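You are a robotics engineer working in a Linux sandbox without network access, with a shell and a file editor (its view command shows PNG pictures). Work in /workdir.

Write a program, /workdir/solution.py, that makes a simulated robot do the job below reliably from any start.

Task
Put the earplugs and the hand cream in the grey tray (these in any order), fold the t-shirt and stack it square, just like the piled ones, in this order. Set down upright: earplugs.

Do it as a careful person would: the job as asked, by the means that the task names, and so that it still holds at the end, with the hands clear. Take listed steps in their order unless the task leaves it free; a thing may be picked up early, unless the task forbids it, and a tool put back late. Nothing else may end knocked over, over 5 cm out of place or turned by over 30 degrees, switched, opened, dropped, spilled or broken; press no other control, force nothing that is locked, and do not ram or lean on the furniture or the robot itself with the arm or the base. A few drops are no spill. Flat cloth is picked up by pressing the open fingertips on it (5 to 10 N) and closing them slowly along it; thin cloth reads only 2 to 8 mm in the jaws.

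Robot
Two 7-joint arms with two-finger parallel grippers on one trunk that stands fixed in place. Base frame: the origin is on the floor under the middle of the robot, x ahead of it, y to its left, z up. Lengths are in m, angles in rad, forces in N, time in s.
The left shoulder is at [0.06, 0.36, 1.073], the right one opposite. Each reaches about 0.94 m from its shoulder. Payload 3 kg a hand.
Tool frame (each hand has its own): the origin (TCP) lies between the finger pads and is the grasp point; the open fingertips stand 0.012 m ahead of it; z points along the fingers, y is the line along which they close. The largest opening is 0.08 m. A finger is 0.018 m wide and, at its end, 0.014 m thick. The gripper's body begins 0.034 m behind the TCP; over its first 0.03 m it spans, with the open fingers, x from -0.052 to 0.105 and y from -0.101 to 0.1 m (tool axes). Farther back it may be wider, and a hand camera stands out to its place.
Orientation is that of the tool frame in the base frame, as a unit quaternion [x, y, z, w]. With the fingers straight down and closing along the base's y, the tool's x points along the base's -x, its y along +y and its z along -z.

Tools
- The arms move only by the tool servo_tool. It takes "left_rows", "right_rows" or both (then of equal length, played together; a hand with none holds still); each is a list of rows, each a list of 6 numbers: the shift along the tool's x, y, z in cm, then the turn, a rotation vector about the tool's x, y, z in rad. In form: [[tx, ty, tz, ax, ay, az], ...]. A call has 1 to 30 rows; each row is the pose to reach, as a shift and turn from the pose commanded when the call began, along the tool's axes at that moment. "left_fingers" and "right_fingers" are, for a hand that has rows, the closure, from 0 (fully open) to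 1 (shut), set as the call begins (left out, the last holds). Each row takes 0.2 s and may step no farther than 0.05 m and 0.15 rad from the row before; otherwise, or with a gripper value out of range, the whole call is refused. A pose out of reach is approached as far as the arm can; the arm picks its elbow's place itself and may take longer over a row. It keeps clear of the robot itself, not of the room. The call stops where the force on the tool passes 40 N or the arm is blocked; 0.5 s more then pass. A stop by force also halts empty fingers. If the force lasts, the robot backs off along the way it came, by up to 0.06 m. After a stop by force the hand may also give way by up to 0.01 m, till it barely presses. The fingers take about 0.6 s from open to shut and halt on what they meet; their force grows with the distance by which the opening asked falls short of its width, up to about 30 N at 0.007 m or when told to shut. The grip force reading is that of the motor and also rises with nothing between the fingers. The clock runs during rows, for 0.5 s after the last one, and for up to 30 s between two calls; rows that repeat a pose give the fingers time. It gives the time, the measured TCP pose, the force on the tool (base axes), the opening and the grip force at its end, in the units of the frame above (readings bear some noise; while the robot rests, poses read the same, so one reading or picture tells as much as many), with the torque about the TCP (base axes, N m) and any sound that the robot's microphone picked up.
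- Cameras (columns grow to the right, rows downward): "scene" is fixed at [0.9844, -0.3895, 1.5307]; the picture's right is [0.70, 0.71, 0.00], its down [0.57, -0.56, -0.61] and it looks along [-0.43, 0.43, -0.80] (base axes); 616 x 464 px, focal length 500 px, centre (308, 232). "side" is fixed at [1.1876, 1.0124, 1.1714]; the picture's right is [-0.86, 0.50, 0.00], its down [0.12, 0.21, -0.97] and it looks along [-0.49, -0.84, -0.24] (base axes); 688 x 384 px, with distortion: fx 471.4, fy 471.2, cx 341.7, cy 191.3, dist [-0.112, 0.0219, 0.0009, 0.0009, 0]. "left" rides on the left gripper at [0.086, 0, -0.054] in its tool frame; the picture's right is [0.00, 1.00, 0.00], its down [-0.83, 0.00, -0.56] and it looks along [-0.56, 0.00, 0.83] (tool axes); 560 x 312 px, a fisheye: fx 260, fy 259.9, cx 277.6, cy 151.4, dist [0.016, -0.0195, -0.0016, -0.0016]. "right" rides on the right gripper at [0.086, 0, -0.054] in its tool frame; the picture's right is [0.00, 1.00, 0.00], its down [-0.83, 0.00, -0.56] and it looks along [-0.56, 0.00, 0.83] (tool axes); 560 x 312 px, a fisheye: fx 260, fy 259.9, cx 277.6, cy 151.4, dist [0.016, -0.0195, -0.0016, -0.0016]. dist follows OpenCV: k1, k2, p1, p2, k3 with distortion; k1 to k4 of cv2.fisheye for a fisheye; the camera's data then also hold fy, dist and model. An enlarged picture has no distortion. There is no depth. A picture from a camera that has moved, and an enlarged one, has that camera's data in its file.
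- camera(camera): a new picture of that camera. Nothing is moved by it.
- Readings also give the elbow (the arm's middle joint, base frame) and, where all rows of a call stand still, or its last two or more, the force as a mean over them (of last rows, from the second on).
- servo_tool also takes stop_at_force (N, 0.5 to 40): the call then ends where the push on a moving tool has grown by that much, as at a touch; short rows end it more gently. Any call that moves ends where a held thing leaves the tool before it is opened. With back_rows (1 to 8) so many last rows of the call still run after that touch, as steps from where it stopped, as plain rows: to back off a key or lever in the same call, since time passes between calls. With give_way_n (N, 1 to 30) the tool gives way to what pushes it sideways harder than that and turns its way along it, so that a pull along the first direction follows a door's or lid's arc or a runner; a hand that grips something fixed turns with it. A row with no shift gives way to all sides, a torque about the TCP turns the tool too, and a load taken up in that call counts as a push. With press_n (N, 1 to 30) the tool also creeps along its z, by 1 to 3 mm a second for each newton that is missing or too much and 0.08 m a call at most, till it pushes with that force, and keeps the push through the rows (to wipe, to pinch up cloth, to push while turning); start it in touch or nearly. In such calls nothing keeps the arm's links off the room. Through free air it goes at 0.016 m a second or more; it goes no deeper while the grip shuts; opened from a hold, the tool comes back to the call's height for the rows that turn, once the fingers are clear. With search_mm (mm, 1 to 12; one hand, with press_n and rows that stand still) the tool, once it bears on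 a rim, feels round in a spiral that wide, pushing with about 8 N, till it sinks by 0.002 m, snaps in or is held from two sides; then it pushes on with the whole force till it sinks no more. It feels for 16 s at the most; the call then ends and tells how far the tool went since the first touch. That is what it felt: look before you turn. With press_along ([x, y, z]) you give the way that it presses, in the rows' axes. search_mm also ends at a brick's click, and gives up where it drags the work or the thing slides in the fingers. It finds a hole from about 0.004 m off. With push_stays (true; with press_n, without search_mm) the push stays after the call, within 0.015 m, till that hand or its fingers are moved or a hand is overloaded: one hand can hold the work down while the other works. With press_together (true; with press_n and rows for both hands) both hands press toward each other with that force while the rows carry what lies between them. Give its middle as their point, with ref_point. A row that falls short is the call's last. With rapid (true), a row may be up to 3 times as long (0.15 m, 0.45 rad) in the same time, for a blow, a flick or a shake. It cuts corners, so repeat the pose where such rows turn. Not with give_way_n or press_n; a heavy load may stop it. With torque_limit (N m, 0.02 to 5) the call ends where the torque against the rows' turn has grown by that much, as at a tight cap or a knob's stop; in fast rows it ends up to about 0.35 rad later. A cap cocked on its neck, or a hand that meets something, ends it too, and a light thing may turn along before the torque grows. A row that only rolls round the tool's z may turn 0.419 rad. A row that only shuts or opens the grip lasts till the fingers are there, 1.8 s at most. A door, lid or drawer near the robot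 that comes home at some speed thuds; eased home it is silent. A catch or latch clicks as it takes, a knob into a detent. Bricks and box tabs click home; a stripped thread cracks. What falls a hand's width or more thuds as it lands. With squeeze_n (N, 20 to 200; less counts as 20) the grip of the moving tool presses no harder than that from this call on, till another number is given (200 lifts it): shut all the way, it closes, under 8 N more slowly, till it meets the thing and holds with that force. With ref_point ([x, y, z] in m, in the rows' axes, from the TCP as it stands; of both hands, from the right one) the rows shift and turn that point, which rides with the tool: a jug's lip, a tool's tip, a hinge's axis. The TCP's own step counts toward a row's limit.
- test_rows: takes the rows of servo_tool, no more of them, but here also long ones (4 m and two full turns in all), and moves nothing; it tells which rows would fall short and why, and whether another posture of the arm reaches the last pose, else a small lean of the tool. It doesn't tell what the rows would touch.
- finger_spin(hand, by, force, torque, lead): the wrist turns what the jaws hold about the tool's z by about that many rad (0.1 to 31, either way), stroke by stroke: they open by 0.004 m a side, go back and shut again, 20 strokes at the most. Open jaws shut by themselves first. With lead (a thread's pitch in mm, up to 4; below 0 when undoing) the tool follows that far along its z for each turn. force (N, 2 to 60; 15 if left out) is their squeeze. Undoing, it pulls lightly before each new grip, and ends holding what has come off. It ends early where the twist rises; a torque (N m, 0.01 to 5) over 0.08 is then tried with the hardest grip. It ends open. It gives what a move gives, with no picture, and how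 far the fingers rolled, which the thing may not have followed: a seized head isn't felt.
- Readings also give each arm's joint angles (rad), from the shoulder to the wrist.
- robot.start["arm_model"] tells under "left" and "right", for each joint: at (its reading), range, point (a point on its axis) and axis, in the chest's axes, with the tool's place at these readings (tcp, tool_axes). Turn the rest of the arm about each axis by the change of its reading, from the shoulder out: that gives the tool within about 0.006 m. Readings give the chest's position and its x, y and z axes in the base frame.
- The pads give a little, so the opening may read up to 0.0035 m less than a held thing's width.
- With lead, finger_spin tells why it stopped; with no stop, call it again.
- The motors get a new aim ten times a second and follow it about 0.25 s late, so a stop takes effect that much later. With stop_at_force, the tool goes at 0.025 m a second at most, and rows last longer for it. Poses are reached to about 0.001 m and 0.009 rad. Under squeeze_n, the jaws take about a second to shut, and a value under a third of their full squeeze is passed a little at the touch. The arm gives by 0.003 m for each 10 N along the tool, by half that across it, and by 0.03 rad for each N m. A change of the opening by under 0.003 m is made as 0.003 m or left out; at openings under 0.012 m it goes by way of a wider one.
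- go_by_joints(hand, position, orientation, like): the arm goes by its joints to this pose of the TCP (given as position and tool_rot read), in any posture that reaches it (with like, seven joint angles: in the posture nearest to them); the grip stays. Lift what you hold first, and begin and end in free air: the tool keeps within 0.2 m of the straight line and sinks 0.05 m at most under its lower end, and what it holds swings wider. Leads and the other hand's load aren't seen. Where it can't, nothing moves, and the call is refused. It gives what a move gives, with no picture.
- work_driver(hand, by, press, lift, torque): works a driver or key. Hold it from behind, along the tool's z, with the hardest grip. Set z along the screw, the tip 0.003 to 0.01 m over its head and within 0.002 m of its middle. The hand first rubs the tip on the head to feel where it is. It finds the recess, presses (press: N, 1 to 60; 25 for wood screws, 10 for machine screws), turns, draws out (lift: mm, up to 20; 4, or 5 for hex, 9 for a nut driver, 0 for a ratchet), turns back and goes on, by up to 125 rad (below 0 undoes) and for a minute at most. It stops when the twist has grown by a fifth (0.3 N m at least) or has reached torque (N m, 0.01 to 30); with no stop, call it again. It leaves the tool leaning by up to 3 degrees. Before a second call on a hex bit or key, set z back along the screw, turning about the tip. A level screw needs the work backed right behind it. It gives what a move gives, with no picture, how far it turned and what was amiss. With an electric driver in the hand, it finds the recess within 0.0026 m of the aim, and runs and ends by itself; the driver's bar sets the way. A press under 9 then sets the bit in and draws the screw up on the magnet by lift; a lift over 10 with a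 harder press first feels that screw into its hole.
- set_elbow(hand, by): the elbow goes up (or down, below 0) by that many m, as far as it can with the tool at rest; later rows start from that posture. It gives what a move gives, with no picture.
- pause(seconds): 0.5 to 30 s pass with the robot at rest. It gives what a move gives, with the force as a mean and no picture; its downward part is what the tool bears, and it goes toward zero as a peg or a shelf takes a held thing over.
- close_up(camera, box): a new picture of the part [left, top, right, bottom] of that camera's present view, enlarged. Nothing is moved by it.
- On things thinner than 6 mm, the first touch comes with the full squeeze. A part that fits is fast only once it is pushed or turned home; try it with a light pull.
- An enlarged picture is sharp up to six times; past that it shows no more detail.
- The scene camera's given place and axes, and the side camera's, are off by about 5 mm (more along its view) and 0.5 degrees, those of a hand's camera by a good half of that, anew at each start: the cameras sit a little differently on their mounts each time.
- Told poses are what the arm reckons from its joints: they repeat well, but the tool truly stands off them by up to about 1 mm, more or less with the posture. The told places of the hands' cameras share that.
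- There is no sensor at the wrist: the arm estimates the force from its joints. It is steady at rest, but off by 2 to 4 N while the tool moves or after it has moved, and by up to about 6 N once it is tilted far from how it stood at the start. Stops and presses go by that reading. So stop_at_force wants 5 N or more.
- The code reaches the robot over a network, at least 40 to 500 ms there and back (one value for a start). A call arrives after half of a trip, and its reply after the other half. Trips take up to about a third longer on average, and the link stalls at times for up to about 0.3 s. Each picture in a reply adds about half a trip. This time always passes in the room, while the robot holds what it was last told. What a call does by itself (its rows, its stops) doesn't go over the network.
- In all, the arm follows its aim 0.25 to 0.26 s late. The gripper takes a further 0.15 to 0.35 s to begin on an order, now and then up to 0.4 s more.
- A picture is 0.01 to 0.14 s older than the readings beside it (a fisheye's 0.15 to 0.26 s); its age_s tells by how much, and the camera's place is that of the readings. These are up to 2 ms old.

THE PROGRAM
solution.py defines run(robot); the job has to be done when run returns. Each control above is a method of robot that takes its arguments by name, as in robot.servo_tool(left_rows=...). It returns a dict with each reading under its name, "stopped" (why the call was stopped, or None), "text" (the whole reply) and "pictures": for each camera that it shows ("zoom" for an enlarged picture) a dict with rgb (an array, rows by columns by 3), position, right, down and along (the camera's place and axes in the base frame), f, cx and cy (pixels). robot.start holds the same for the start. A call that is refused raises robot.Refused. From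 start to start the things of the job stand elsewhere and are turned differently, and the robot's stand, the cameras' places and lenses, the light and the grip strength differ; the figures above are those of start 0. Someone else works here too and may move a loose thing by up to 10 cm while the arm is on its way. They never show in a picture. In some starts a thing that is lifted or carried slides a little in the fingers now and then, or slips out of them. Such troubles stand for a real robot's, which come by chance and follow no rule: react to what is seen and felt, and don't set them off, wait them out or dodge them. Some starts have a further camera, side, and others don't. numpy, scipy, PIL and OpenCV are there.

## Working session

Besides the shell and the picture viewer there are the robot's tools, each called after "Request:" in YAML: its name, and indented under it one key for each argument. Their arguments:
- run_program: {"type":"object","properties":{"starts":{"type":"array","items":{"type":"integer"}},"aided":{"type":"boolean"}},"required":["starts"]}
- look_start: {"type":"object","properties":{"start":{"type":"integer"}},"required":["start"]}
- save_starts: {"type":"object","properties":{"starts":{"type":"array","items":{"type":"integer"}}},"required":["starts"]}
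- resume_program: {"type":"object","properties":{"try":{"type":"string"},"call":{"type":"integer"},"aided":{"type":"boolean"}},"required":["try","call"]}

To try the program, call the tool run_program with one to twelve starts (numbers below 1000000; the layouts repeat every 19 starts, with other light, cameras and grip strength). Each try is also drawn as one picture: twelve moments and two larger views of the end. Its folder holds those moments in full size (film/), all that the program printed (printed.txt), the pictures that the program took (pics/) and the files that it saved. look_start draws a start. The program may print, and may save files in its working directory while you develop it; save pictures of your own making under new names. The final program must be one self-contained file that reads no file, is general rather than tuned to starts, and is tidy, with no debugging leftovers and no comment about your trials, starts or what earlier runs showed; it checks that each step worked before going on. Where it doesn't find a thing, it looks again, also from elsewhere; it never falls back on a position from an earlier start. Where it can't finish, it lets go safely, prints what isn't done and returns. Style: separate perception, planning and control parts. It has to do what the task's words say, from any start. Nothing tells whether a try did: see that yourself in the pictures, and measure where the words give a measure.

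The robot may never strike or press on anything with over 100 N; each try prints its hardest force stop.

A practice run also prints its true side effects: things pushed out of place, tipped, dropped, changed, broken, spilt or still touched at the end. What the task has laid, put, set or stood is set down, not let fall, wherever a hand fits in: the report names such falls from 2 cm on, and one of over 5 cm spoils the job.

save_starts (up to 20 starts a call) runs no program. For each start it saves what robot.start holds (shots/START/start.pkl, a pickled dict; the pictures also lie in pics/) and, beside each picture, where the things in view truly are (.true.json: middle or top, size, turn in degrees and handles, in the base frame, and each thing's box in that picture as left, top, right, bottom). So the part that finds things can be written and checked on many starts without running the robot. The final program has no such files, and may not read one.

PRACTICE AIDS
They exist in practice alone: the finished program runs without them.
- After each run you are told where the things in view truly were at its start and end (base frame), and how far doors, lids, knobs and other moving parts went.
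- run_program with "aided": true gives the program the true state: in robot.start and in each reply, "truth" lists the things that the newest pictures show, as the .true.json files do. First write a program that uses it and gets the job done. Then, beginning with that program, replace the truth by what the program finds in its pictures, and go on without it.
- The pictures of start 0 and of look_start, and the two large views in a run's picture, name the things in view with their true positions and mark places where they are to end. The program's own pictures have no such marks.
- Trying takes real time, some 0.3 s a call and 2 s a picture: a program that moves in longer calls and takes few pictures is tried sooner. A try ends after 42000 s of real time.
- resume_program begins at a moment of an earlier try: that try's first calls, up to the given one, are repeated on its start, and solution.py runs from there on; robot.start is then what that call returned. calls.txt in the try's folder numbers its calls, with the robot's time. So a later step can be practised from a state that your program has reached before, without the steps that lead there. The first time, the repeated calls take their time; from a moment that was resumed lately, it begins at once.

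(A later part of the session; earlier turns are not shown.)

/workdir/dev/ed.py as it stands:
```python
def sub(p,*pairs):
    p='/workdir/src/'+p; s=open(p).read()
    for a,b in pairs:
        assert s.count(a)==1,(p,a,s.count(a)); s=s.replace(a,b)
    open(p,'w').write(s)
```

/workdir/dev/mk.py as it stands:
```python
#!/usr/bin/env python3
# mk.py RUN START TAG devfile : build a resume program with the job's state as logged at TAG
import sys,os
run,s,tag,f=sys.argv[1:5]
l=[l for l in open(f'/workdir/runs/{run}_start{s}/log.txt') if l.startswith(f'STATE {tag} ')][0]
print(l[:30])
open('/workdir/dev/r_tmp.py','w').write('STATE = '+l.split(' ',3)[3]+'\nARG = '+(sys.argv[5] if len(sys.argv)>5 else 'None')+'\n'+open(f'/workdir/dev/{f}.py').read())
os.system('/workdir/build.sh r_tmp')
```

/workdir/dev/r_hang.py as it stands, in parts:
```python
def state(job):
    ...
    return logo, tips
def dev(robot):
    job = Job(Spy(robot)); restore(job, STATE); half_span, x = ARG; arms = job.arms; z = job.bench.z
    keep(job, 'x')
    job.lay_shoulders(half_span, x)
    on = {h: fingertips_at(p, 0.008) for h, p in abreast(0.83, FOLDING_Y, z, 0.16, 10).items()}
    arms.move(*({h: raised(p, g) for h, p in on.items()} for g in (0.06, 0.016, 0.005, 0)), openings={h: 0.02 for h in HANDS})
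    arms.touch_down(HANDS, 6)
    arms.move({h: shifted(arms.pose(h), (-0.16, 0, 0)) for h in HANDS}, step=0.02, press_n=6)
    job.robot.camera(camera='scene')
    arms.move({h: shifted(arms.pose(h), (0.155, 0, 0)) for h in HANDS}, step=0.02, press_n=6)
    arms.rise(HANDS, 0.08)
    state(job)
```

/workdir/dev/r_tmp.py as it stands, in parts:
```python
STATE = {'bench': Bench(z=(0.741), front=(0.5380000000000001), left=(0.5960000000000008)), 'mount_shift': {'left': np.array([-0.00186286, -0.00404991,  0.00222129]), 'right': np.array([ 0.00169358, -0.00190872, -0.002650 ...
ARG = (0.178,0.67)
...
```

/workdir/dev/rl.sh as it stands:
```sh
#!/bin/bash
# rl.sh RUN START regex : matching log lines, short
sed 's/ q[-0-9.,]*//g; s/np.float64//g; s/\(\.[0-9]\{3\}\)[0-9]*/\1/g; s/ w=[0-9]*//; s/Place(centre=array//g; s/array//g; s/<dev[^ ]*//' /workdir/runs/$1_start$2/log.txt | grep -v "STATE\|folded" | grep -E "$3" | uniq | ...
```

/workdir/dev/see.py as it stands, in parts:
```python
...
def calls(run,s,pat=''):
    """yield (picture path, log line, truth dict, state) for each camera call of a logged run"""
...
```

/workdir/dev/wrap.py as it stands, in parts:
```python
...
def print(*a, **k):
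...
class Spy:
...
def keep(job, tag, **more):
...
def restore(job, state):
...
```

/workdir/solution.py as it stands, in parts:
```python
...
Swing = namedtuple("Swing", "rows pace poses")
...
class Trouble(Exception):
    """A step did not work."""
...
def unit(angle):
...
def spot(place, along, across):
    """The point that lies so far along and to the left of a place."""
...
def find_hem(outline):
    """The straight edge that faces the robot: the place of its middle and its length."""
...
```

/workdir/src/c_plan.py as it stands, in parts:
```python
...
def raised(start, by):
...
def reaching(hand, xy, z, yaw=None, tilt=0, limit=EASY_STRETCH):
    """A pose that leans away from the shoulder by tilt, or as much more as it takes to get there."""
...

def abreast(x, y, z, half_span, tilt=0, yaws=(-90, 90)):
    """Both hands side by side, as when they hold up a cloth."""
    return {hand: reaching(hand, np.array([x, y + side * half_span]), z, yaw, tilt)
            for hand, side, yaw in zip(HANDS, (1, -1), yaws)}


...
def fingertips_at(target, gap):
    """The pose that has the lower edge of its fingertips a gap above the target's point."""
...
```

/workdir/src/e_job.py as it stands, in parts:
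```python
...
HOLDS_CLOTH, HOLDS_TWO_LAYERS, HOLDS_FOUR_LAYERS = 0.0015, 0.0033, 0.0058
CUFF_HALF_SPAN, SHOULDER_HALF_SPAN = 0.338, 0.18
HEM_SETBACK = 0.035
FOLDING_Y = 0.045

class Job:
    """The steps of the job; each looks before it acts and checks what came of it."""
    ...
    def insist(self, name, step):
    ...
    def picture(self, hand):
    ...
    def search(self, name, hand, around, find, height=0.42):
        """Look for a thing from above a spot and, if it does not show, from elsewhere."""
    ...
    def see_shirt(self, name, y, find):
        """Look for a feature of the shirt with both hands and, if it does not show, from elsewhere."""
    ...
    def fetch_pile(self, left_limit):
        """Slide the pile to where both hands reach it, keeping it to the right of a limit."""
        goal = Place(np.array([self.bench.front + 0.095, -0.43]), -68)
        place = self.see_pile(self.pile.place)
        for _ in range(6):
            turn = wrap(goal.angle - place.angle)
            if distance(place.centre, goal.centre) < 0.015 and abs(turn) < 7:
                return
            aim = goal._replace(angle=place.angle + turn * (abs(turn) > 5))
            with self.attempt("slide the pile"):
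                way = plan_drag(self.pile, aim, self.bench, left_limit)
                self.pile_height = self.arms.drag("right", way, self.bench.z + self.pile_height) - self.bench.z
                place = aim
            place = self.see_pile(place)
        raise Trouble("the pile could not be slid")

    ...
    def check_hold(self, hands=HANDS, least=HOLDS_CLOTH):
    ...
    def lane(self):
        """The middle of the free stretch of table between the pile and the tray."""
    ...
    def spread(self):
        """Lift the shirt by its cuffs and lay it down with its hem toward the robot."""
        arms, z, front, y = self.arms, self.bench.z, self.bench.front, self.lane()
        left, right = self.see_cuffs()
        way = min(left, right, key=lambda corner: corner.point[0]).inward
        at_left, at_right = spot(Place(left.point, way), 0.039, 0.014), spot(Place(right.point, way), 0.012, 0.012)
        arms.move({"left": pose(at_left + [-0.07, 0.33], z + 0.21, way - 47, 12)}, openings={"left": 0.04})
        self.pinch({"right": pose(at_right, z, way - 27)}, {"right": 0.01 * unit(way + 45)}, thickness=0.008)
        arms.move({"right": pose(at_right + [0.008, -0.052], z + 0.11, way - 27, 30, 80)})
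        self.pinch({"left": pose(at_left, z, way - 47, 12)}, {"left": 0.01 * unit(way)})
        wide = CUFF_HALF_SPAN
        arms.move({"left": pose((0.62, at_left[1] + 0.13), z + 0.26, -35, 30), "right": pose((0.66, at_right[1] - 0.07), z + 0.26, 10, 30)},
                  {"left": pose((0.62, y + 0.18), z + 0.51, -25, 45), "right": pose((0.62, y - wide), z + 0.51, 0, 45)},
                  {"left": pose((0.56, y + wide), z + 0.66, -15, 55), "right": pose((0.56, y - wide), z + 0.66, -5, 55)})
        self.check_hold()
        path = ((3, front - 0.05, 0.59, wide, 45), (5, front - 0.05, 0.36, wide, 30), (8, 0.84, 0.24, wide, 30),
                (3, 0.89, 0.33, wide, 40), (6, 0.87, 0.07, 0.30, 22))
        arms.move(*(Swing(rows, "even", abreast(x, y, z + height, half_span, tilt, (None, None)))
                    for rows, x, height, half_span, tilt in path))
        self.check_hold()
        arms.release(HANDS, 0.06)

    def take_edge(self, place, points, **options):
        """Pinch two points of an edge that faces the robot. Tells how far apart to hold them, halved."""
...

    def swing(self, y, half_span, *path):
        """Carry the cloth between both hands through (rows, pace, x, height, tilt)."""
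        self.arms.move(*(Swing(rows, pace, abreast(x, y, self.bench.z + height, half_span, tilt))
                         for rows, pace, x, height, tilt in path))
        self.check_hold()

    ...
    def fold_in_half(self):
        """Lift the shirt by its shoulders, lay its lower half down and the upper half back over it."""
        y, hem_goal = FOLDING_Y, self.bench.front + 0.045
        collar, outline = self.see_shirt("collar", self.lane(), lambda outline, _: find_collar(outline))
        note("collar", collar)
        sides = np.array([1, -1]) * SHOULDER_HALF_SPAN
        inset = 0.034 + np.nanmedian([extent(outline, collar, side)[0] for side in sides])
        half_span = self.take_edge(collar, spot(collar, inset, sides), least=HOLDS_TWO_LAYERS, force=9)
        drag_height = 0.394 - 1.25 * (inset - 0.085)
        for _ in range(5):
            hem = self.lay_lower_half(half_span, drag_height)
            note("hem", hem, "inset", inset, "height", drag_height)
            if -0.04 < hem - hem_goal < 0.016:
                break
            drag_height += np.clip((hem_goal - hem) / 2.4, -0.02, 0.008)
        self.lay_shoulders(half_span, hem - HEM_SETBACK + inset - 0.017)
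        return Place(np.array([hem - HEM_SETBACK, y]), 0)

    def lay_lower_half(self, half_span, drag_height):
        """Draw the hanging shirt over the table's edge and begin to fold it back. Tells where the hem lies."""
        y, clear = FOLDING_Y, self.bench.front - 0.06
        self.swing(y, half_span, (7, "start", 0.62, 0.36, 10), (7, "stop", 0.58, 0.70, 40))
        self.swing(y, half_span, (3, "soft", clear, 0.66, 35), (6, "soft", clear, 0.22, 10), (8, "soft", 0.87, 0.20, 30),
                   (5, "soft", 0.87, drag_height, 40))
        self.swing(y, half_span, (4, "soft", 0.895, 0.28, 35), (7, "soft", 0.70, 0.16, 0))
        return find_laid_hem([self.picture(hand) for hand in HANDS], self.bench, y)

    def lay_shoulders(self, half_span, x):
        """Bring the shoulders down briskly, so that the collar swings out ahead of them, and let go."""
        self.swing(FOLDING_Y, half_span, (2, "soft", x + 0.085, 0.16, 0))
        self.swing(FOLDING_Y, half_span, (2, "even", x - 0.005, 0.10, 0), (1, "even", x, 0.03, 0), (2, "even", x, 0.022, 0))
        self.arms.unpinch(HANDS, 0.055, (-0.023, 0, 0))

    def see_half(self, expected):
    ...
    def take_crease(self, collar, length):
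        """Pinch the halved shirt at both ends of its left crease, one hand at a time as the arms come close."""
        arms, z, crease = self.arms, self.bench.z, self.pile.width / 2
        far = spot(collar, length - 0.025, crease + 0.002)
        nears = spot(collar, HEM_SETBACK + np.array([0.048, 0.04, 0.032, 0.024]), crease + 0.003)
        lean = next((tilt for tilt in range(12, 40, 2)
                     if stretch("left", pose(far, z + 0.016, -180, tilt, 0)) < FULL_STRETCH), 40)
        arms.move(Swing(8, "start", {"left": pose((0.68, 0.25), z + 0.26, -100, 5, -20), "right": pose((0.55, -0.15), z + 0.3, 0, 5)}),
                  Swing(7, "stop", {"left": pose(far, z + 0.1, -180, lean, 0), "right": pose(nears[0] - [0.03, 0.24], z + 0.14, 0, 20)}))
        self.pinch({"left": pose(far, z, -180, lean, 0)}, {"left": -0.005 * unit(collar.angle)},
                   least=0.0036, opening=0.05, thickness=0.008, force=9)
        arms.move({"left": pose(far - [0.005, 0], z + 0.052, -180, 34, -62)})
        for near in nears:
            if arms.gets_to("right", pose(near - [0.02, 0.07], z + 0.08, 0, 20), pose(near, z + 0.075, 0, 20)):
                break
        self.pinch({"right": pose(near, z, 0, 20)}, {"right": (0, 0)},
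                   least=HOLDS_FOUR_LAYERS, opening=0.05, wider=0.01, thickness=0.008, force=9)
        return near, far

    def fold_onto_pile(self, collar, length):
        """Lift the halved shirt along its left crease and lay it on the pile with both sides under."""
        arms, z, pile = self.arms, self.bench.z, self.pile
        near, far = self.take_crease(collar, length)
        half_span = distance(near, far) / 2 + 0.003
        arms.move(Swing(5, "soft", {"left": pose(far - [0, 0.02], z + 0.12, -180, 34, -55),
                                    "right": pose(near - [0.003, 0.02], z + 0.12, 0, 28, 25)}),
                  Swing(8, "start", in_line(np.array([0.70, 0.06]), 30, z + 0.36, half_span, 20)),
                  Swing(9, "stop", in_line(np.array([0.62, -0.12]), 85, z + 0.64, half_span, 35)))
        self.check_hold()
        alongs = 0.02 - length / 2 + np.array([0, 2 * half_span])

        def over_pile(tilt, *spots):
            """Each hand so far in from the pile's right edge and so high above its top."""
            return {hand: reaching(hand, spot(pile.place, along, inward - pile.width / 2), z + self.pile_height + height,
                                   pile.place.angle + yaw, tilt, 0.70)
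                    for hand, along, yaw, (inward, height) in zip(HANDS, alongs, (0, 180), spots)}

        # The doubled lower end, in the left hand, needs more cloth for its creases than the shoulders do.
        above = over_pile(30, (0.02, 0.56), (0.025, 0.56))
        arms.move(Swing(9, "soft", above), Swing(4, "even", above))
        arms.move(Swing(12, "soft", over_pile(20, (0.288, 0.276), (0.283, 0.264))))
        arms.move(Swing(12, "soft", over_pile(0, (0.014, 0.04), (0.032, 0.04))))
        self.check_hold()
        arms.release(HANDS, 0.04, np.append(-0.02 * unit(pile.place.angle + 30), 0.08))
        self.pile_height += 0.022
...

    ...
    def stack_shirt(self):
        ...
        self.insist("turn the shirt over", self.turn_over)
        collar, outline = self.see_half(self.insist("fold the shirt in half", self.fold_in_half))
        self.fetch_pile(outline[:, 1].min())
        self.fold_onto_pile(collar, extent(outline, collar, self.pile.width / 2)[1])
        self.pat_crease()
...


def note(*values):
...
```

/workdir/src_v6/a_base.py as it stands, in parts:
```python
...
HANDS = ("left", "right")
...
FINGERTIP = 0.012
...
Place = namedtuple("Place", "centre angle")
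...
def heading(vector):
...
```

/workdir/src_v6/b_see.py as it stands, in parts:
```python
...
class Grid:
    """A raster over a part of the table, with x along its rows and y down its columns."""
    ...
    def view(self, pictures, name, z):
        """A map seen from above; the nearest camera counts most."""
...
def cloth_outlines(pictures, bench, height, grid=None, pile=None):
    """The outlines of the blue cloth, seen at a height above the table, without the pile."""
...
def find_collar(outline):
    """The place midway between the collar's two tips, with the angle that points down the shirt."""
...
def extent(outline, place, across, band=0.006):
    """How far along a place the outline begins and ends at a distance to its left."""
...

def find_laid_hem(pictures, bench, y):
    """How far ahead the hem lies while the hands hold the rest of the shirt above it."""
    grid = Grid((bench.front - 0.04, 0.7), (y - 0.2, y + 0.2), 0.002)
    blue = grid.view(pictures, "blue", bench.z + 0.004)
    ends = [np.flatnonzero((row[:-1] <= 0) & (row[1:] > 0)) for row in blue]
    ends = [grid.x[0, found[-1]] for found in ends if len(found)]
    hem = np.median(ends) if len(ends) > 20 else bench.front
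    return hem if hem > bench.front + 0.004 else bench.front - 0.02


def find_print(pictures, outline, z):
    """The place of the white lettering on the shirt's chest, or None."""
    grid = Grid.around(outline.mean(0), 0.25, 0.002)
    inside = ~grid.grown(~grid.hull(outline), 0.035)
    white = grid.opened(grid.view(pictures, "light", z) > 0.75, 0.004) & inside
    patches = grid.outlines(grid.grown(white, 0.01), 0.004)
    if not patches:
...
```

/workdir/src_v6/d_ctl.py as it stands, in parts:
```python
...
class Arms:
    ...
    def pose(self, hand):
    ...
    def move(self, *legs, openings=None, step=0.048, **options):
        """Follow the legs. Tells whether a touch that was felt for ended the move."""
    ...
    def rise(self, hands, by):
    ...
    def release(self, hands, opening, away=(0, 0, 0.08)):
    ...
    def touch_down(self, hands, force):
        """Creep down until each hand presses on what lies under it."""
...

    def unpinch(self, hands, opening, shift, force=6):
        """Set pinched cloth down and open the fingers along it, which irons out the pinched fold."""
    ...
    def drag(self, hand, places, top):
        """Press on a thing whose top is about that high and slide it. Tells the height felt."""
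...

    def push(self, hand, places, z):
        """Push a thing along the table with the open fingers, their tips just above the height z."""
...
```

View /workdir/v/o.png

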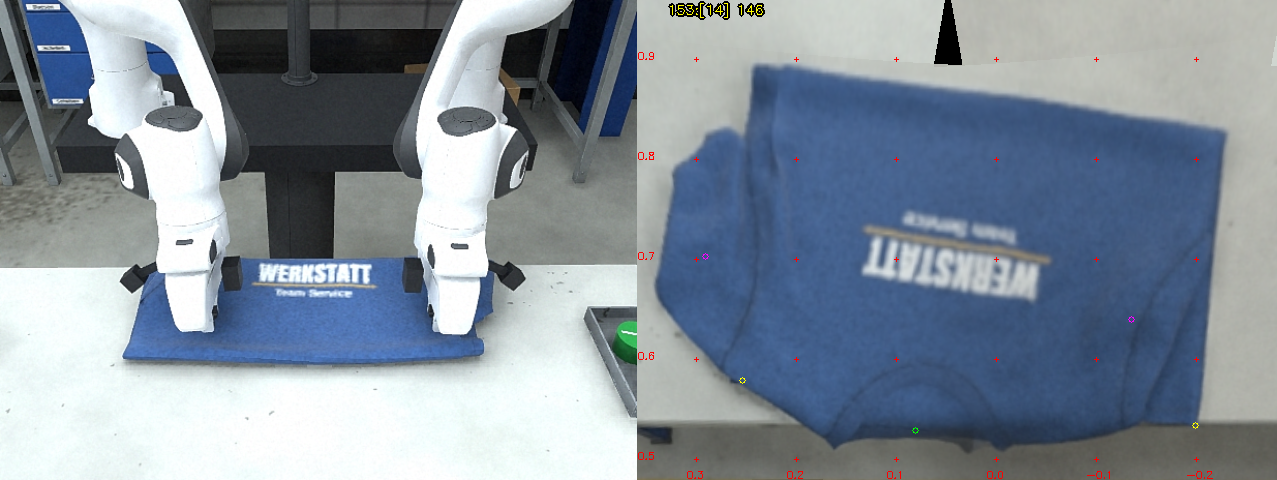

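```bash
cd /workdir && python3 - <<'E'
exec(open('/workdir/dev/ed.py').read())
s=open('src/d_ctl.py').read()
a=s.index('    def unpinch('); b=s.index('    def push(')
s=s[:a]+'''    def drag(self, contacts, *legs, opening=0.02, step=0.048):
        """Press on a thing, about at the contacts, and slide it. Tells how much higher it was felt."""
        self.move(*({hand: raised(contact, gap) for hand, contact in contacts.items()} for gap in (0.07, 0.025, 0.01)),
                  openings={hand: opening for hand in contacts})
        self.touch_down(list(contacts), 6)
        higher = {hand: self.pose(hand).point[2] - contact.point[2] for hand, contact in contacts.items()}
        self.move(*({hand: raised(leg[hand], higher[hand]) for hand in leg} for leg in legs), step=step, press_n=10)
        self.rise(list(contacts), 0.08)
        return max(higher.values())

'''+s[b:]
open('src/d_ctl.py','w').write(s)
sub('e_job.py',('''                self.pile_height = self.arms.drag("right", way, self.bench.z + self.pile_height) - self.bench.z
''','''                z = self.bench.z + self.pile_height + FINGERTIP
                self.pile_height += self.arms.drag(*({"right": pose(finger.centre, z, finger.angle)} for finger in way))
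'''),
('''        self.lay_shoulders(half_span, hem - HEM_SETBACK + inset - 0.017)
        return Place(np.array([hem - HEM_SETBACK, y]), 0)
''','''        self.lay_shoulders(half_span, hem + inset - 0.027)
        self.hang_out(hem)
'''),
('''(4, "soft", 0.895, 0.28, 35), (7, "soft", 0.70, 0.16, 0))''','''(4, "soft", 0.925, 0.28, 35), (7, "soft", 0.73, 0.16, 0))'''),
('''        self.arms.unpinch(HANDS, 0.055, (-0.023, 0, 0))
''','''        self.arms.release(HANDS, 0.04)

    def hang_out(self, hem):
        """Slide the halved shirt partly over the table's edge and back, so that its wrinkles fall out."""
        hems = hem, self.bench.front - 0.12, self.bench.front + 0.035
        self.arms.drag(*({hand: fingertips_at(pose((x + 0.24, FOLDING_Y + side), self.bench.z, 0, 14), 0.004)
                          for hand, side in zip(HANDS, (0.15, -0.17))} for x in hems), opening=0.04, step=0.012)
'''))
s=open('dev/r_wipe.py').read()
s=s[:s.index('def dev')]+'''def dev(robot):
    job = Job(Spy(robot)); restore(job, STATE); half_span, hem, inset = ARG; arms = job.arms; z = job.bench.z
    keep(job, 'x')
    job.swing(FOLDING_Y, half_span, (7, "soft", 0.925, 0.28, 35), (7, "soft", 0.73, 0.16, 0))
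    hem = find_laid_hem([job.picture(hand) for hand in HANDS], job.bench, FOLDING_Y); note('HEM', hem)
    job.lay_shoulders(half_span, hem + inset - 0.027)
    state(job)
    job.hang_out(hem)
    state(job)
'''
open('dev/r_hang.py','w').write(s)
E
python3 dev/mk.py 052 153 turn_over r_hang "(0.178,0.598,0.084)"
```

```text
1450 solution.py
STATE turn_over 85 {'bench': B
```

Request:
resume_program:
  try: "052_start153"
  call: 103
  aided: true

```text
start 153: the program ran to its end; ended at 229 s after 19 calls; force stops 0; side effects: none; picture: runs/056_start153/film.png
truly, at the start (base frame, m): earplugs middle [0.695, 0.133, 0.763], turned 73.0 degrees; grey tray top [0.749, 0.291, 0.744], turned -111.0 degrees; hand cream middle [0.826, 0.143, 0.755], turned -92.0 degrees; work t-shirt middle [0.79, -0.191, 0.757], its own corners (two of the hem, then the upper outer ends) [[0.758, -0.338, 0.742], [0.78, -0.332, 0.741], [0.596, -0.131, 0.741], [0.687, -0.224, 0.746]], the middle of its top edge [0.854, 0.062, 0.746], 32% lying open; grey tray middle [0.749, 0.291, 0.752], turned -111.0 degrees
truly, at the end (base frame, m): earplugs middle [0.789, 0.463, 0.767], turned 87.0 degrees; grey tray top [0.748, 0.467, 0.744], turned -90.0 degrees; hand cream middle [0.728, 0.459, 0.759], turned -107.0 degrees; work t-shirt middle [0.712, 0.035, 0.747], its own corners (two of the hem, then the upper outer ends) [[0.58, -0.227, 0.742], [0.554, 0.228, 0.742], [0.689, 0.295, 0.741], [0.705, -0.146, 0.752]], the middle of its top edge [0.527, 0.048, 0.731], 50% lying open
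```

```bash
cd /workdir && dev/rl.sh 056 153 "hang_out|T hem|TIPS|HEM|rror"; X=0.48,0.96 Y=-0.28,0.36 R=0.001 C=2 G=0.9 python3 dev/views.py 056 153 see_half
```

```text
      T hem 0.611,-0.226,0.742 0.586,0.221,0.742 cuff 0.753,0.277,0.745 0.736,-0.146,0.753 neck 0.703,0.046,0.819 top 0.899 C 0.922,-0.217 0.908,0.262 0.586,0.233 0.611,-0.226
      T hem 0.611,-0.226,0.742 0.586,0.221,0.742 cuff 0.753,0.277,0.745 0.736,-0.146,0.753 neck 0.707,0.047,0.817 top 0.899 C 0.922,-0.217 0.908,0.262 0.586,0.233 0.611,-0.226
   # HEM 0.6
      T hem 0.611,-0.226,0.742 0.586,0.220,0.742 cuff 0.752,0.277,0.741 0.737,-0.146,0.751 neck 0.627,0.045,0.746 top 0.777 C 0.906,-0.218 0.894,0.260 0.586,0.232 0.611,-0.226
   # TIPS ([0.742, 0.034]), angle=0.0) [([0.586, 0.112]), ([ 0.596, -0.016])] [(0.155), (0.145)] [(0.162), (0.164)]
[11] drag<hang_out 11 t=213.9 | l 0.838,0.192,0.770 F1,0,-1 o39.8 g0 | r 0.838,-0.126,0.771 F-0,-1,1 o40.0 g0
[12] touch_down<drag<hang_out 3 t=215.1 | l 0.841,0.192,0.762 F1,-0,1 o39.8 g0 | r 0.840,-0.126,0.764 F0,-2,1 o40.0 g0
[13] touch_down<drag<hang_out 3 t=216.4 | l 0.841,0.192,0.761 F-2,-1,3 o39.8 g0 | r 0.841,-0.126,0.759 F-1,-1,4 o40.0 g0
[14] touch_down<drag<hang_out 3 t=217.6 | l 0.842,0.192,0.760 F-2,-2,6 o39.8 g0 | r 0.841,-0.126,0.759 F-1,-1,5 o40.0 g0
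[15] drag<hang_out 29 t=224.1 | l 0.809,0.195,0.760 F0,-2,4 o39.8 g0 | r 0.811,-0.124,0.758 F-3,-1,6 o40.0 g0
[16] rise<drag<hang_out 2 t=225.1 | l 0.809,0.196,0.837 F1,-1,-1 o39.8 g0 | r 0.810,-0.125,0.835 F-2,-1,-1 o40.0 g0
      T hem 0.580,-0.227,0.742 0.554,0.228,0.742 cuff 0.689,0.295,0.741 0.705,-0.146,0.752 neck 0.527,0.048,0.731 top 0.771 C 0.876,-0.216 0.864,0.262 0.605,0.294 0.580,-0.227
   # TIPS ([0.712, 0.036]), angle=-1.363) [([0.516, 0.132]), ([ 0.512, -0.032])] [(0.195), (0.199)] [(0.162), (0.164)]
```

View /workdir/v/o.png

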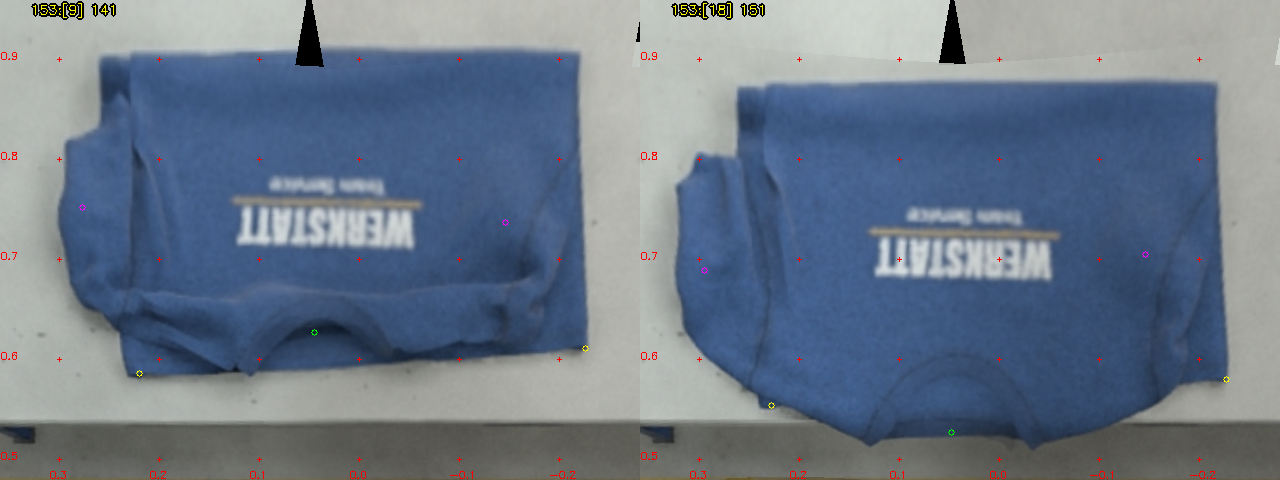

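```bash
cd /workdir && python3 - <<'E'
exec(open('/workdir/dev/ed.py').read())
s=open('src/b_see.py').read()
a=s.index('def find_laid_hem('); b=s.index('def find_print(')
s=s[:a]+'''def find_laid_hem(pictures, bench, y):
    """The hem's place while the hands hold the rest of the shirt above it; None if it hangs off the table."""
    grid = Grid((bench.front - 0.04, 0.7), (y - 0.2, y + 0.2), 0.002)
    blue = grid.view(pictures, "blue", bench.z + 0.004)
    begins = (blue[:, :-1] <= 0) & (blue[:, 1:] > 0)
    edge = np.reshape([points[np.flatnonzero(row)[-1]] for points, row in zip(grid.points, begins) if row.any()], (-1, 2))
    halves = [edge[side * (edge[:, 1] - y) > 0.05] for side in (1, -1)]
    if min(len(half) for half in halves) < 10:
        return None
    left, right = (np.median(half, 0) for half in halves)
    x = (left[0] + right[0]) / 2
    return Place(np.array([x, y]), np.clip(heading(left - right) - 90, -7, 7)) if x > bench.front + 0.006 else None


'''+s[b:]
open('src/b_see.py','w').write(s)
E
cat > /tmp/h.py <<'E'
exec(open('/workdir/dev/see.py').read())
for run in ('046','049','052'):
  for d in sorted(glob.glob(f'/workdir/runs/{run}_start*')):
    s=d.split('start')[-1]; c=list(calls(run,s,'lay_lower')); o=[]
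    for (p,_,_,T,st),(q,_,_,T2,_) in zip(c[::2],c[1::2]):
        h=find_laid_hem([p,q],st['bench'],0.045); T=T or T2; a,b=T['hem']
        o.append(('%.3f %+.1f'%(h.centre[0],h.angle) if h else 'None')+' T %.3f %+.1f y%.3f z%.2f,%.2f'%((a[0]+b[0])/2,heading(b-a)-90,(a[1]+b[1])/2,a[2],b[2]))
    print(s,' | '.join(o))
E
python3 /tmp/h.py
```

```text
Traceback (most recent call last):
  File "/tmp/h.py", line 4, in <module>
    s=d.split('start')[-1]; c=list(calls(run,s,'lay_lower')); o=[]
                              ~~~~^^^^^^^^^^^^^^^^^^^^^^^^^^
  File "<string>", line 30, in calls
IndexError: list index out of range
```

```bash
cd /workdir && ls runs/046_start72/pics | wc -l; sed -i "s/('046','049','052')/('049','052')/" /tmp/h.py; python3 /tmp/h.py; df -h /workdir | tail -1
```

```text
0
140 0.585 +3.2 T 0.587 +3.7 y0.009 z0.74,0.74
141 0.597 +4.1 T 0.605 +4.8 y-0.007 z0.74,0.74
142 0.577 -0.5 T 0.581 -0.5 y0.019 z0.74,0.75
143 0.584 +3.6 T 0.589 +3.7 y0.015 z0.74,0.75
144 0.593 +2.3 T 0.598 +2.0 y0.004 z0.74,0.76
145 None T 0.532 -1.8 y0.065 z0.74,0.74 | 0.568 -1.9 T 0.580 -2.5 y0.079 z0.74,0.74
146 
148 0.578 +3.7 T 0.581 +3.0 y0.016 z0.74,0.74
96 0.604 +1.8 T 0.607 +2.4 y0.008 z0.74,0.74 | 0.566 +2.7 T 0.575 +2.8 y0.032 z0.74,0.74
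97 0.598 +2.7 T 0.605 +4.6 y0.004 z0.74,0.74
98 0.628 -7.0 T 0.596 +3.8 y0.006 z0.74,0.74
99 0.578 +3.6 T 0.579 +3.5 y0.012 z0.74,0.74
150 0.587 +2.3 T 0.593 +1.1 y0.023 z0.74,0.74
151 0.580 +2.7 T 0.584 +2.6 y0.025 z0.74,0.74
152 0.608 +5.5 T 0.617 +6.8 y-0.024 z0.74,0.74 | 0.551 +3.2 T 0.571 +4.8 y0.008 z0.74,0.74
153 0.594 +3.6 T 0.599 +3.2 y-0.003 z0.74,0.74
154 0.574 +0.9 T 0.577 +1.1 y0.031 z0.74,0.74
155 None T 0.530 -1.0 y0.060 z0.72,0.71 | 0.564 -0.9 T 0.574 -1.9 y0.058 z0.75,0.76
156 0.599 +4.2 T 0.605 +3.7 y-0.008 z0.74,0.74 | 0.588 +4.7 T 0.597 +4.5 y-0.011 z0.74,0.74
157 None T 0.518 +0.5 y0.026 z0.72,0.74 | 0.581 +1.3 T 0.585 +1.7 y0.014 z0.74,0.74
158 0.605 +2.3 T 0.609 +4.7 y0.000 z0.74,0.74 | 0.589 +4.1 T 0.592 +4.8 y-0.001 z0.74,0.74
159 0.577 -1.4 T 0.579 -1.1 y0.045 z0.74,0.74
160 0.581 +2.3 T 0.583 +2.8 y0.018 z0.74,0.74
161 0.589 +2.3 T 0.595 +2.5 y0.009 z0.74,0.74
/dev/vda        252G  2.9G   79G   4% /ls: cannot access 'runs/046_start72/pics': No such file or directory
```

```bash
cd /workdir && python3 - <<'E'
exec(open('/workdir/dev/ed.py').read())
sub('b_see.py',('''    grid = Grid((bench.front - 0.04, 0.7), (y - 0.2, y + 0.2), 0.002)''','''    grid = Grid((bench.front, 0.7), (y - 0.2, y + 0.2), 0.002)'''),
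('''    begins = (blue[:, :-1] <= 0) & (blue[:, 1:] > 0)
    edge = np.reshape([points[np.flatnonzero(row)[-1]] for points, row in zip(grid.points, begins) if row.any()], (-1, 2))
''','''    bare_ends = np.arange(len(blue)), np.argmin(blue <= 0, 1)
    edge = grid.points[bare_ends][blue[bare_ends] > 0]
'''))
E
cat > /tmp/h.py <<'E'
exec(open('/workdir/dev/see.py').read())
A=[]
for run in sys.argv[1:]:
  for d in sorted(glob.glob(f'/workdir/runs/{run}_start*')):
    s=d.split('start')[-1]; c=list(calls(run,s,'lay_lower'))
    if not c: continue
    (p,_,_,T,st),(q,_,_,T2,_)=c[-2:]; b=st['bench']
    h=find_laid_hem([p,q],b,0.045); T=T or T2; a,e=T['hem']
    half=[x[0] for x in calls(run,s,'see_half')][-2:]; o=cloth_outlines(half,b,0.004,pile=st['pile'])[0]; lg=find_print(half,o,0.75)
    co=find_collar(o); f=[extent(o,Place(lg.centre,0),k)[1] for k in (.15,-.15)]
    L=open(d+'/log.txt').read(); ca=float(re.findall(r'# collar .*angle=(?:np.float64\()?([-\d.]+)',L)[-1])
    r=[h.centre[0],h.angle,heading(e-a)-90,(a[1]+e[1])/2,lg.angle,lg.centre[1],np.degrees((f[1]-f[0])/.3),ca]; A.append(r)
    print(s,'hem %.3f %+.1f T %+.1f y%.3f | print %+.1f y %.3f fold %+.1f | collar0 %+.1f'%tuple(r),'| collar',co and (co.centre,round(co.angle,1)))
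A=np.array(A); print(A.mean(0))
for k in (3,4,5,6,7): print(k,np.polyfit(A[:,1],A[:,k],1))
E
python3 /tmp/h.py 049 052
```

```text
140 hem 0.587 +3.2 T +3.7 y0.009 | print +0.0 y 0.034 fold +1.5 | collar0 +4.1 | collar (array([0.538, 0.049]), np.float64(7.1))
141 hem 0.599 +4.1 T +4.8 y-0.007 | print -1.0 y 0.025 fold +2.7 | collar0 +5.9 | collar (array([0.543, 0.047]), np.float64(12.2))
142 hem 0.579 -0.5 T -0.5 y0.019 | print +0.9 y 0.042 fold +0.0 | collar0 +2.6 | collar (array([0.512, 0.04 ]), np.float64(0.5))
143 hem 0.585 +4.1 T +3.7 y0.015 | print +0.9 y 0.040 fold +3.4 | collar0 +2.8 | collar (array([0.523, 0.049]), np.float64(-1.4))
144 hem 0.595 +2.3 T +2.0 y0.004 | print -1.6 y 0.030 fold +1.5 | collar0 +3.9 | collar (array([0.571, 0.044]), np.float64(9.5))
145 hem 0.570 -1.9 T -2.5 y0.079 | print +2.8 y 0.046 fold +0.4 | collar0 +3.2 | collar (array([0.523, 0.041]), np.float64(5.0))
148 hem 0.580 +3.7 T +3.0 y0.016 | print -0.7 y 0.034 fold +1.5 | collar0 +1.1 | collar (array([0.518, 0.047]), np.float64(-0.8))
96 hem 0.568 +2.7 T +2.8 y0.032 | print -3.0 y 0.028 fold +0.4 | collar0 +4.6 | collar (array([0.523, 0.039]), np.float64(6.8))
97 hem 0.600 +2.7 T +4.6 y0.004 | print -1.7 y 0.030 fold +0.8 | collar0 +4.7 | collar (array([0.554, 0.04 ]), np.float64(4.4))
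98 hem 0.588 +2.7 T +3.8 y0.006 | print -3.3 y 0.028 fold +0.8 | collar0 +5.1 | collar (array([0.544, 0.044]), np.float64(8.6))
99 hem 0.580 +3.6 T +3.5 y0.012 | print +0.0 y 0.035 fold +1.5 | collar0 +4.0 | collar (array([0.52 , 0.045]), np.float64(-1.3))
150 hem 0.589 +2.3 T +1.1 y0.023 | print +2.1 y 0.042 fold +1.9 | collar0 +3.5 | collar (array([0.518, 0.04 ]), np.float64(1.0))
151 hem 0.582 +2.7 T +2.6 y0.025 | print +2.9 y 0.038 fold +4.6 | collar0 +0.5 | collar (array([0.516, 0.043]), np.float64(1.1))
152 hem 0.552 +2.7 T +4.8 y0.008 | print -3.7 y 0.023 fold -1.1 | collar0 +1.6 | collar None
153 hem 0.596 +3.6 T +3.2 y-0.003 | print -1.0 y 0.033 fold +1.5 | collar0 +1.2 | collar (array([0.558, 0.044]), np.float64(5.4))
154 hem 0.576 +0.9 T +1.1 y0.031 | print +0.0 y 0.040 fold +0.8 | collar0 +4.5 | collar (array([0.515, 0.045]), np.float64(2.8))
155 hem 0.566 -0.9 T -1.9 y0.058 | print +3.1 y 0.046 fold +0.0 | collar0 +3.1 | collar (array([0.527, 0.042]), np.float64(7.9))
156 hem 0.590 +4.7 T +4.5 y-0.011 | print -2.3 y 0.028 fold +1.5 | collar0 +2.7 | collar (array([0.541, 0.048]), np.float64(5.8))
157 hem 0.583 +1.3 T +1.7 y0.014 | print +0.0 y 0.040 fold +2.3 | collar0 +1.0 | collar (array([0.517, 0.042]), np.float64(-1.9))
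158 hem 0.591 +4.1 T +4.8 y-0.001 | print -1.5 y 0.029 fold +2.7 | collar0 +5.1 | collar (array([0.537, 0.052]), np.float64(7.0))
159 hem 0.579 -1.4 T -1.1 y0.045 | print +0.0 y 0.040 fold -1.1 | collar0 +0.6 | collar (array([0.513, 0.039]), np.float64(1.0))
160 hem 0.583 +2.3 T +2.8 y0.018 | print -0.9 y 0.041 fold +1.5 | collar0 +2.3 | collar (array([0.554, 0.04 ]), np.float64(7.0))
161 hem 0.591 +2.3 T +2.5 y0.009 | print +0.8 y 0.039 fold +2.7 | collar0 +4.8 | collar (array([0.528, 0.042]), np.float64(1.0))
[ 0.583  2.243  2.396  0.018 -0.313  0.035  1.378  3.169]
3 [-0.01   0.039]
4 [-0.53   0.876]
5 [-0.003  0.041]
6 [0.409 0.462]
7 [0.196 2.729]
```

```bash
cd /workdir && python3 - <<'E'
exec(open('/workdir/dev/ed.py').read())
sub('c_plan.py',('''def abreast(x, y, z, half_span, tilt=0, yaws=(-90, 90)):
    """Both hands side by side, as when they hold up a cloth."""
    return {hand: reaching(hand, np.array([x, y + side * half_span]), z, yaw, tilt)
''','''def straight_ahead(y):
    return Place(np.array([0, y]), 0)


def abreast(line, along, z, half_span, tilt=0, yaws=(-90, 90)):
    """Both hands side by side, so far along a line, as when they hold up a cloth."""
    return {hand: reaching(hand, spot(line, along, side * half_span), z, yaw, tilt)
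'''))
s=open('src/e_job.py').read()
a=s.index('    def swing('); b=s.index('        lean = next((tilt')
s=s[:a]+'''    def swing(self, line, half_span, *path):
        """Carry the cloth between both hands through (rows, pace, distance along the line, height, tilt)."""
        self.arms.move(*(Swing(rows, pace, abreast(line, along, self.bench.z + height, half_span, tilt))
                         for rows, pace, along, height, tilt in path))
        self.check_hold()

    def turn_over(self):
        """Lift the shirt by its hem and lay it down, other side up, with its collar toward the robot."""
        line, clear = straight_ahead(self.lane()), self.bench.front - 0.06
        (hem, length), _ = self.see_shirt("hem", self.lane(), lambda outline, _: find_hem(outline))
        note("hem edge", hem, length)
        half_span = self.take_edge(hem, spot(hem, 0.03, np.array([1, -1]) * (length / 2 - 0.015)))
        self.swing(line, half_span, (7, "start", 0.62, 0.36, 10), (7, "stop", 0.58, 0.72, 40))
        self.swing(line, half_span, (3, "soft", clear, 0.68, 35), (6, "soft", clear, 0.31, 10),
                   (10, "soft", 0.86, 0.45, 40), (2, "even", 0.86, 0.45, 40), (10, "soft", 0.86, 0.06, 15))
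        self.arms.release(HANDS, 0.05)

    def fold_in_half(self):
        """Lift the shirt by its shoulders, lay its lower half down and the upper half back over it."""
        hem_goal = self.bench.front + 0.045
        collar, outline = self.see_shirt("collar", self.lane(), lambda outline, _: find_collar(outline))
        note("collar", collar)
        sides = np.array([1, -1]) * SHOULDER_HALF_SPAN
        inset = 0.034 + np.nanmedian([extent(outline, collar, side)[0] for side in sides])
        half_span = self.take_edge(collar, spot(collar, inset, sides), least=HOLDS_TWO_LAYERS, force=9)
        drag_height = 0.394 - 1.25 * (inset - 0.085)
        for leeway in (0.02, 0.02, 0.025, 0.03, 0.05):
            hem = self.lay_lower_half(half_span, drag_height)
            note("hem", hem.centre[0] if hem else 0.5, hem, "inset", inset, "height", drag_height)
            if hem and hem.centre[0] < hem_goal + leeway:
                fold = hem._replace(centre=hem.centre + [LOWER_HALF, 0])
                self.lay_shoulders(half_span, fold, inset)
                return self.hang_out(fold)
            drag_height += max((hem_goal - hem.centre[0]) / 3, -0.02) if hem else 0.008
        raise Trouble("the hem could not be laid")

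    def lay_lower_half(self, half_span, drag_height):
        """Draw the hanging shirt over the table's edge and begin to fold it back. Tells how the hem lies."""
        line, clear = straight_ahead(FOLDING_Y), self.bench.front - 0.06
        self.swing(line, half_span, (7, "start", 0.62, 0.36, 10), (7, "stop", 0.58, 0.70, 40))
        self.swing(line, half_span, (3, "soft", clear, 0.66, 35), (6, "soft", clear, 0.22, 10),
                   (8, "soft", 0.87, 0.20, 30), (5, "soft", 0.87, drag_height, 40))
        self.swing(line, half_span, (3, "start", 0.89, 0.31, 35), (2, "stop", 0.925, 0.27, 35), (7, "soft", 0.76, 0.17, 0))
        return find_laid_hem([self.picture(hand) for hand in HANDS], self.bench, FOLDING_Y)

    def lay_shoulders(self, half_span, fold, inset):
        """Bring the shoulders down briskly, so that the collar swings out ahead of them, and let go.

        The fold mirrors a slant of the lower half, so the hands turn by nearly twice that slant.
        """
        line, end = fold._replace(angle=1.6 * fold.angle), inset - LOWER_HALF - 0.012
        self.swing(line, half_span, (2, "soft", end + 0.085, 0.16, 0))
        self.swing(line, half_span, (2, "even", end - 0.005, 0.10, 0), (1, "even", end, 0.03, 0), (2, "even", end, 0.024, 0))
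        self.arms.release(HANDS, 0.04)

    def hang_out(self, fold):
        """Slide the halved shirt partly over the table's edge and back, so that its wrinkles fall out."""
        stops = [Place(np.array([self.bench.front + hem + LOWER_HALF, FOLDING_Y]), 0) for hem in (-0.125, HEM_MARGIN)]
        self.arms.drag(*({hand: fingertips_at(pose(spot(place, -0.07, across), self.bench.z, 0, 14), 0.001)
                          for hand, across in zip(HANDS, (0.15, -0.17))} for place in (fold, *stops)),
                       opening=0.04, step=0.0135)

    def see_half(self):
        """The halved shirt's middle line, from its print away from its collar, and its outline."""
        logo, outline = self.see_shirt("print", FOLDING_Y, lambda outline, pictures: find_print(
            pictures, outline, self.bench.z + 0.01))
        collar = find_collar(outline)
        middle = logo._replace(angle=heading(logo.centre - collar.centre)) if collar else logo
        note("half", collar, logo, middle.angle, [extent(outline, middle, across) for across in (0.135, -0.135)])
        if abs(middle.angle) > 12 or not abs(np.ptp(extent(outline, middle, self.pile.width / 2)) - self.pile.length) < 0.05:
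            raise Trouble("the shirt does not lie folded in half")
        return middle, outline

    def take_crease(self, middle, outline):
        """Pinch the halved shirt at both ends of its left crease, one hand at a time as the arms come close."""
        arms, z, crease = self.arms, self.bench.z, self.pile.width / 2
        hem = self.bench.front + HEM_MARGIN - spot(middle, 0, crease)[0]
        far = spot(middle, extent(outline, middle, crease)[1] - 0.025, crease + 0.002)
        nears = spot(middle, hem + np.array([0.048, 0.04, 0.032, 0.024]), crease + 0.008)
'''+s[b:]
open('src/e_job.py','w').write(s)
sub('e_job.py',('HEM_SETBACK = 0.035\n','LOWER_HALF, HEM_MARGIN = 0.31, 0.035\n'),
('-0.005 * unit(collar.angle)','-0.005 * unit(middle.angle)'),
('def fold_onto_pile(self, collar, length):','def fold_onto_pile(self, middle, outline):'),
('self.take_crease(collar, length)','self.take_crease(middle, outline)'),
('alongs = 0.02 - length / 2 +','alongs = 0.021 - pile.length / 2 +'),
('abreast(x, y, z + height, half_span, tilt, (None, None))','abreast(straight_ahead(y), x, z + height, half_span, tilt, (None, None))'),
('''        collar, outline = self.see_half(self.insist("fold the shirt in half", self.fold_in_half))
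''','''        self.insist("fold the shirt in half", self.fold_in_half)
        middle, outline = self.see_half()
'''),
('self.fold_onto_pile(collar, extent(outline, collar, self.pile.width / 2)[1])','self.fold_onto_pile(middle, outline)'))
s=open('dev/cor.py').read()
s=s.replace("lg=re.search(r'# half .*?Place\\(centre=array\\(\\[.*?Place","lg=re.search(r'# half (?:None|Place\\(centre=array\\(\\[).*?Place")
open('dev/cor.py','w').write(s)
E
./build.sh r_full; python3 -m pyflakes solution.py 2>/dev/null | head
```

```text
1452 solution.py
```

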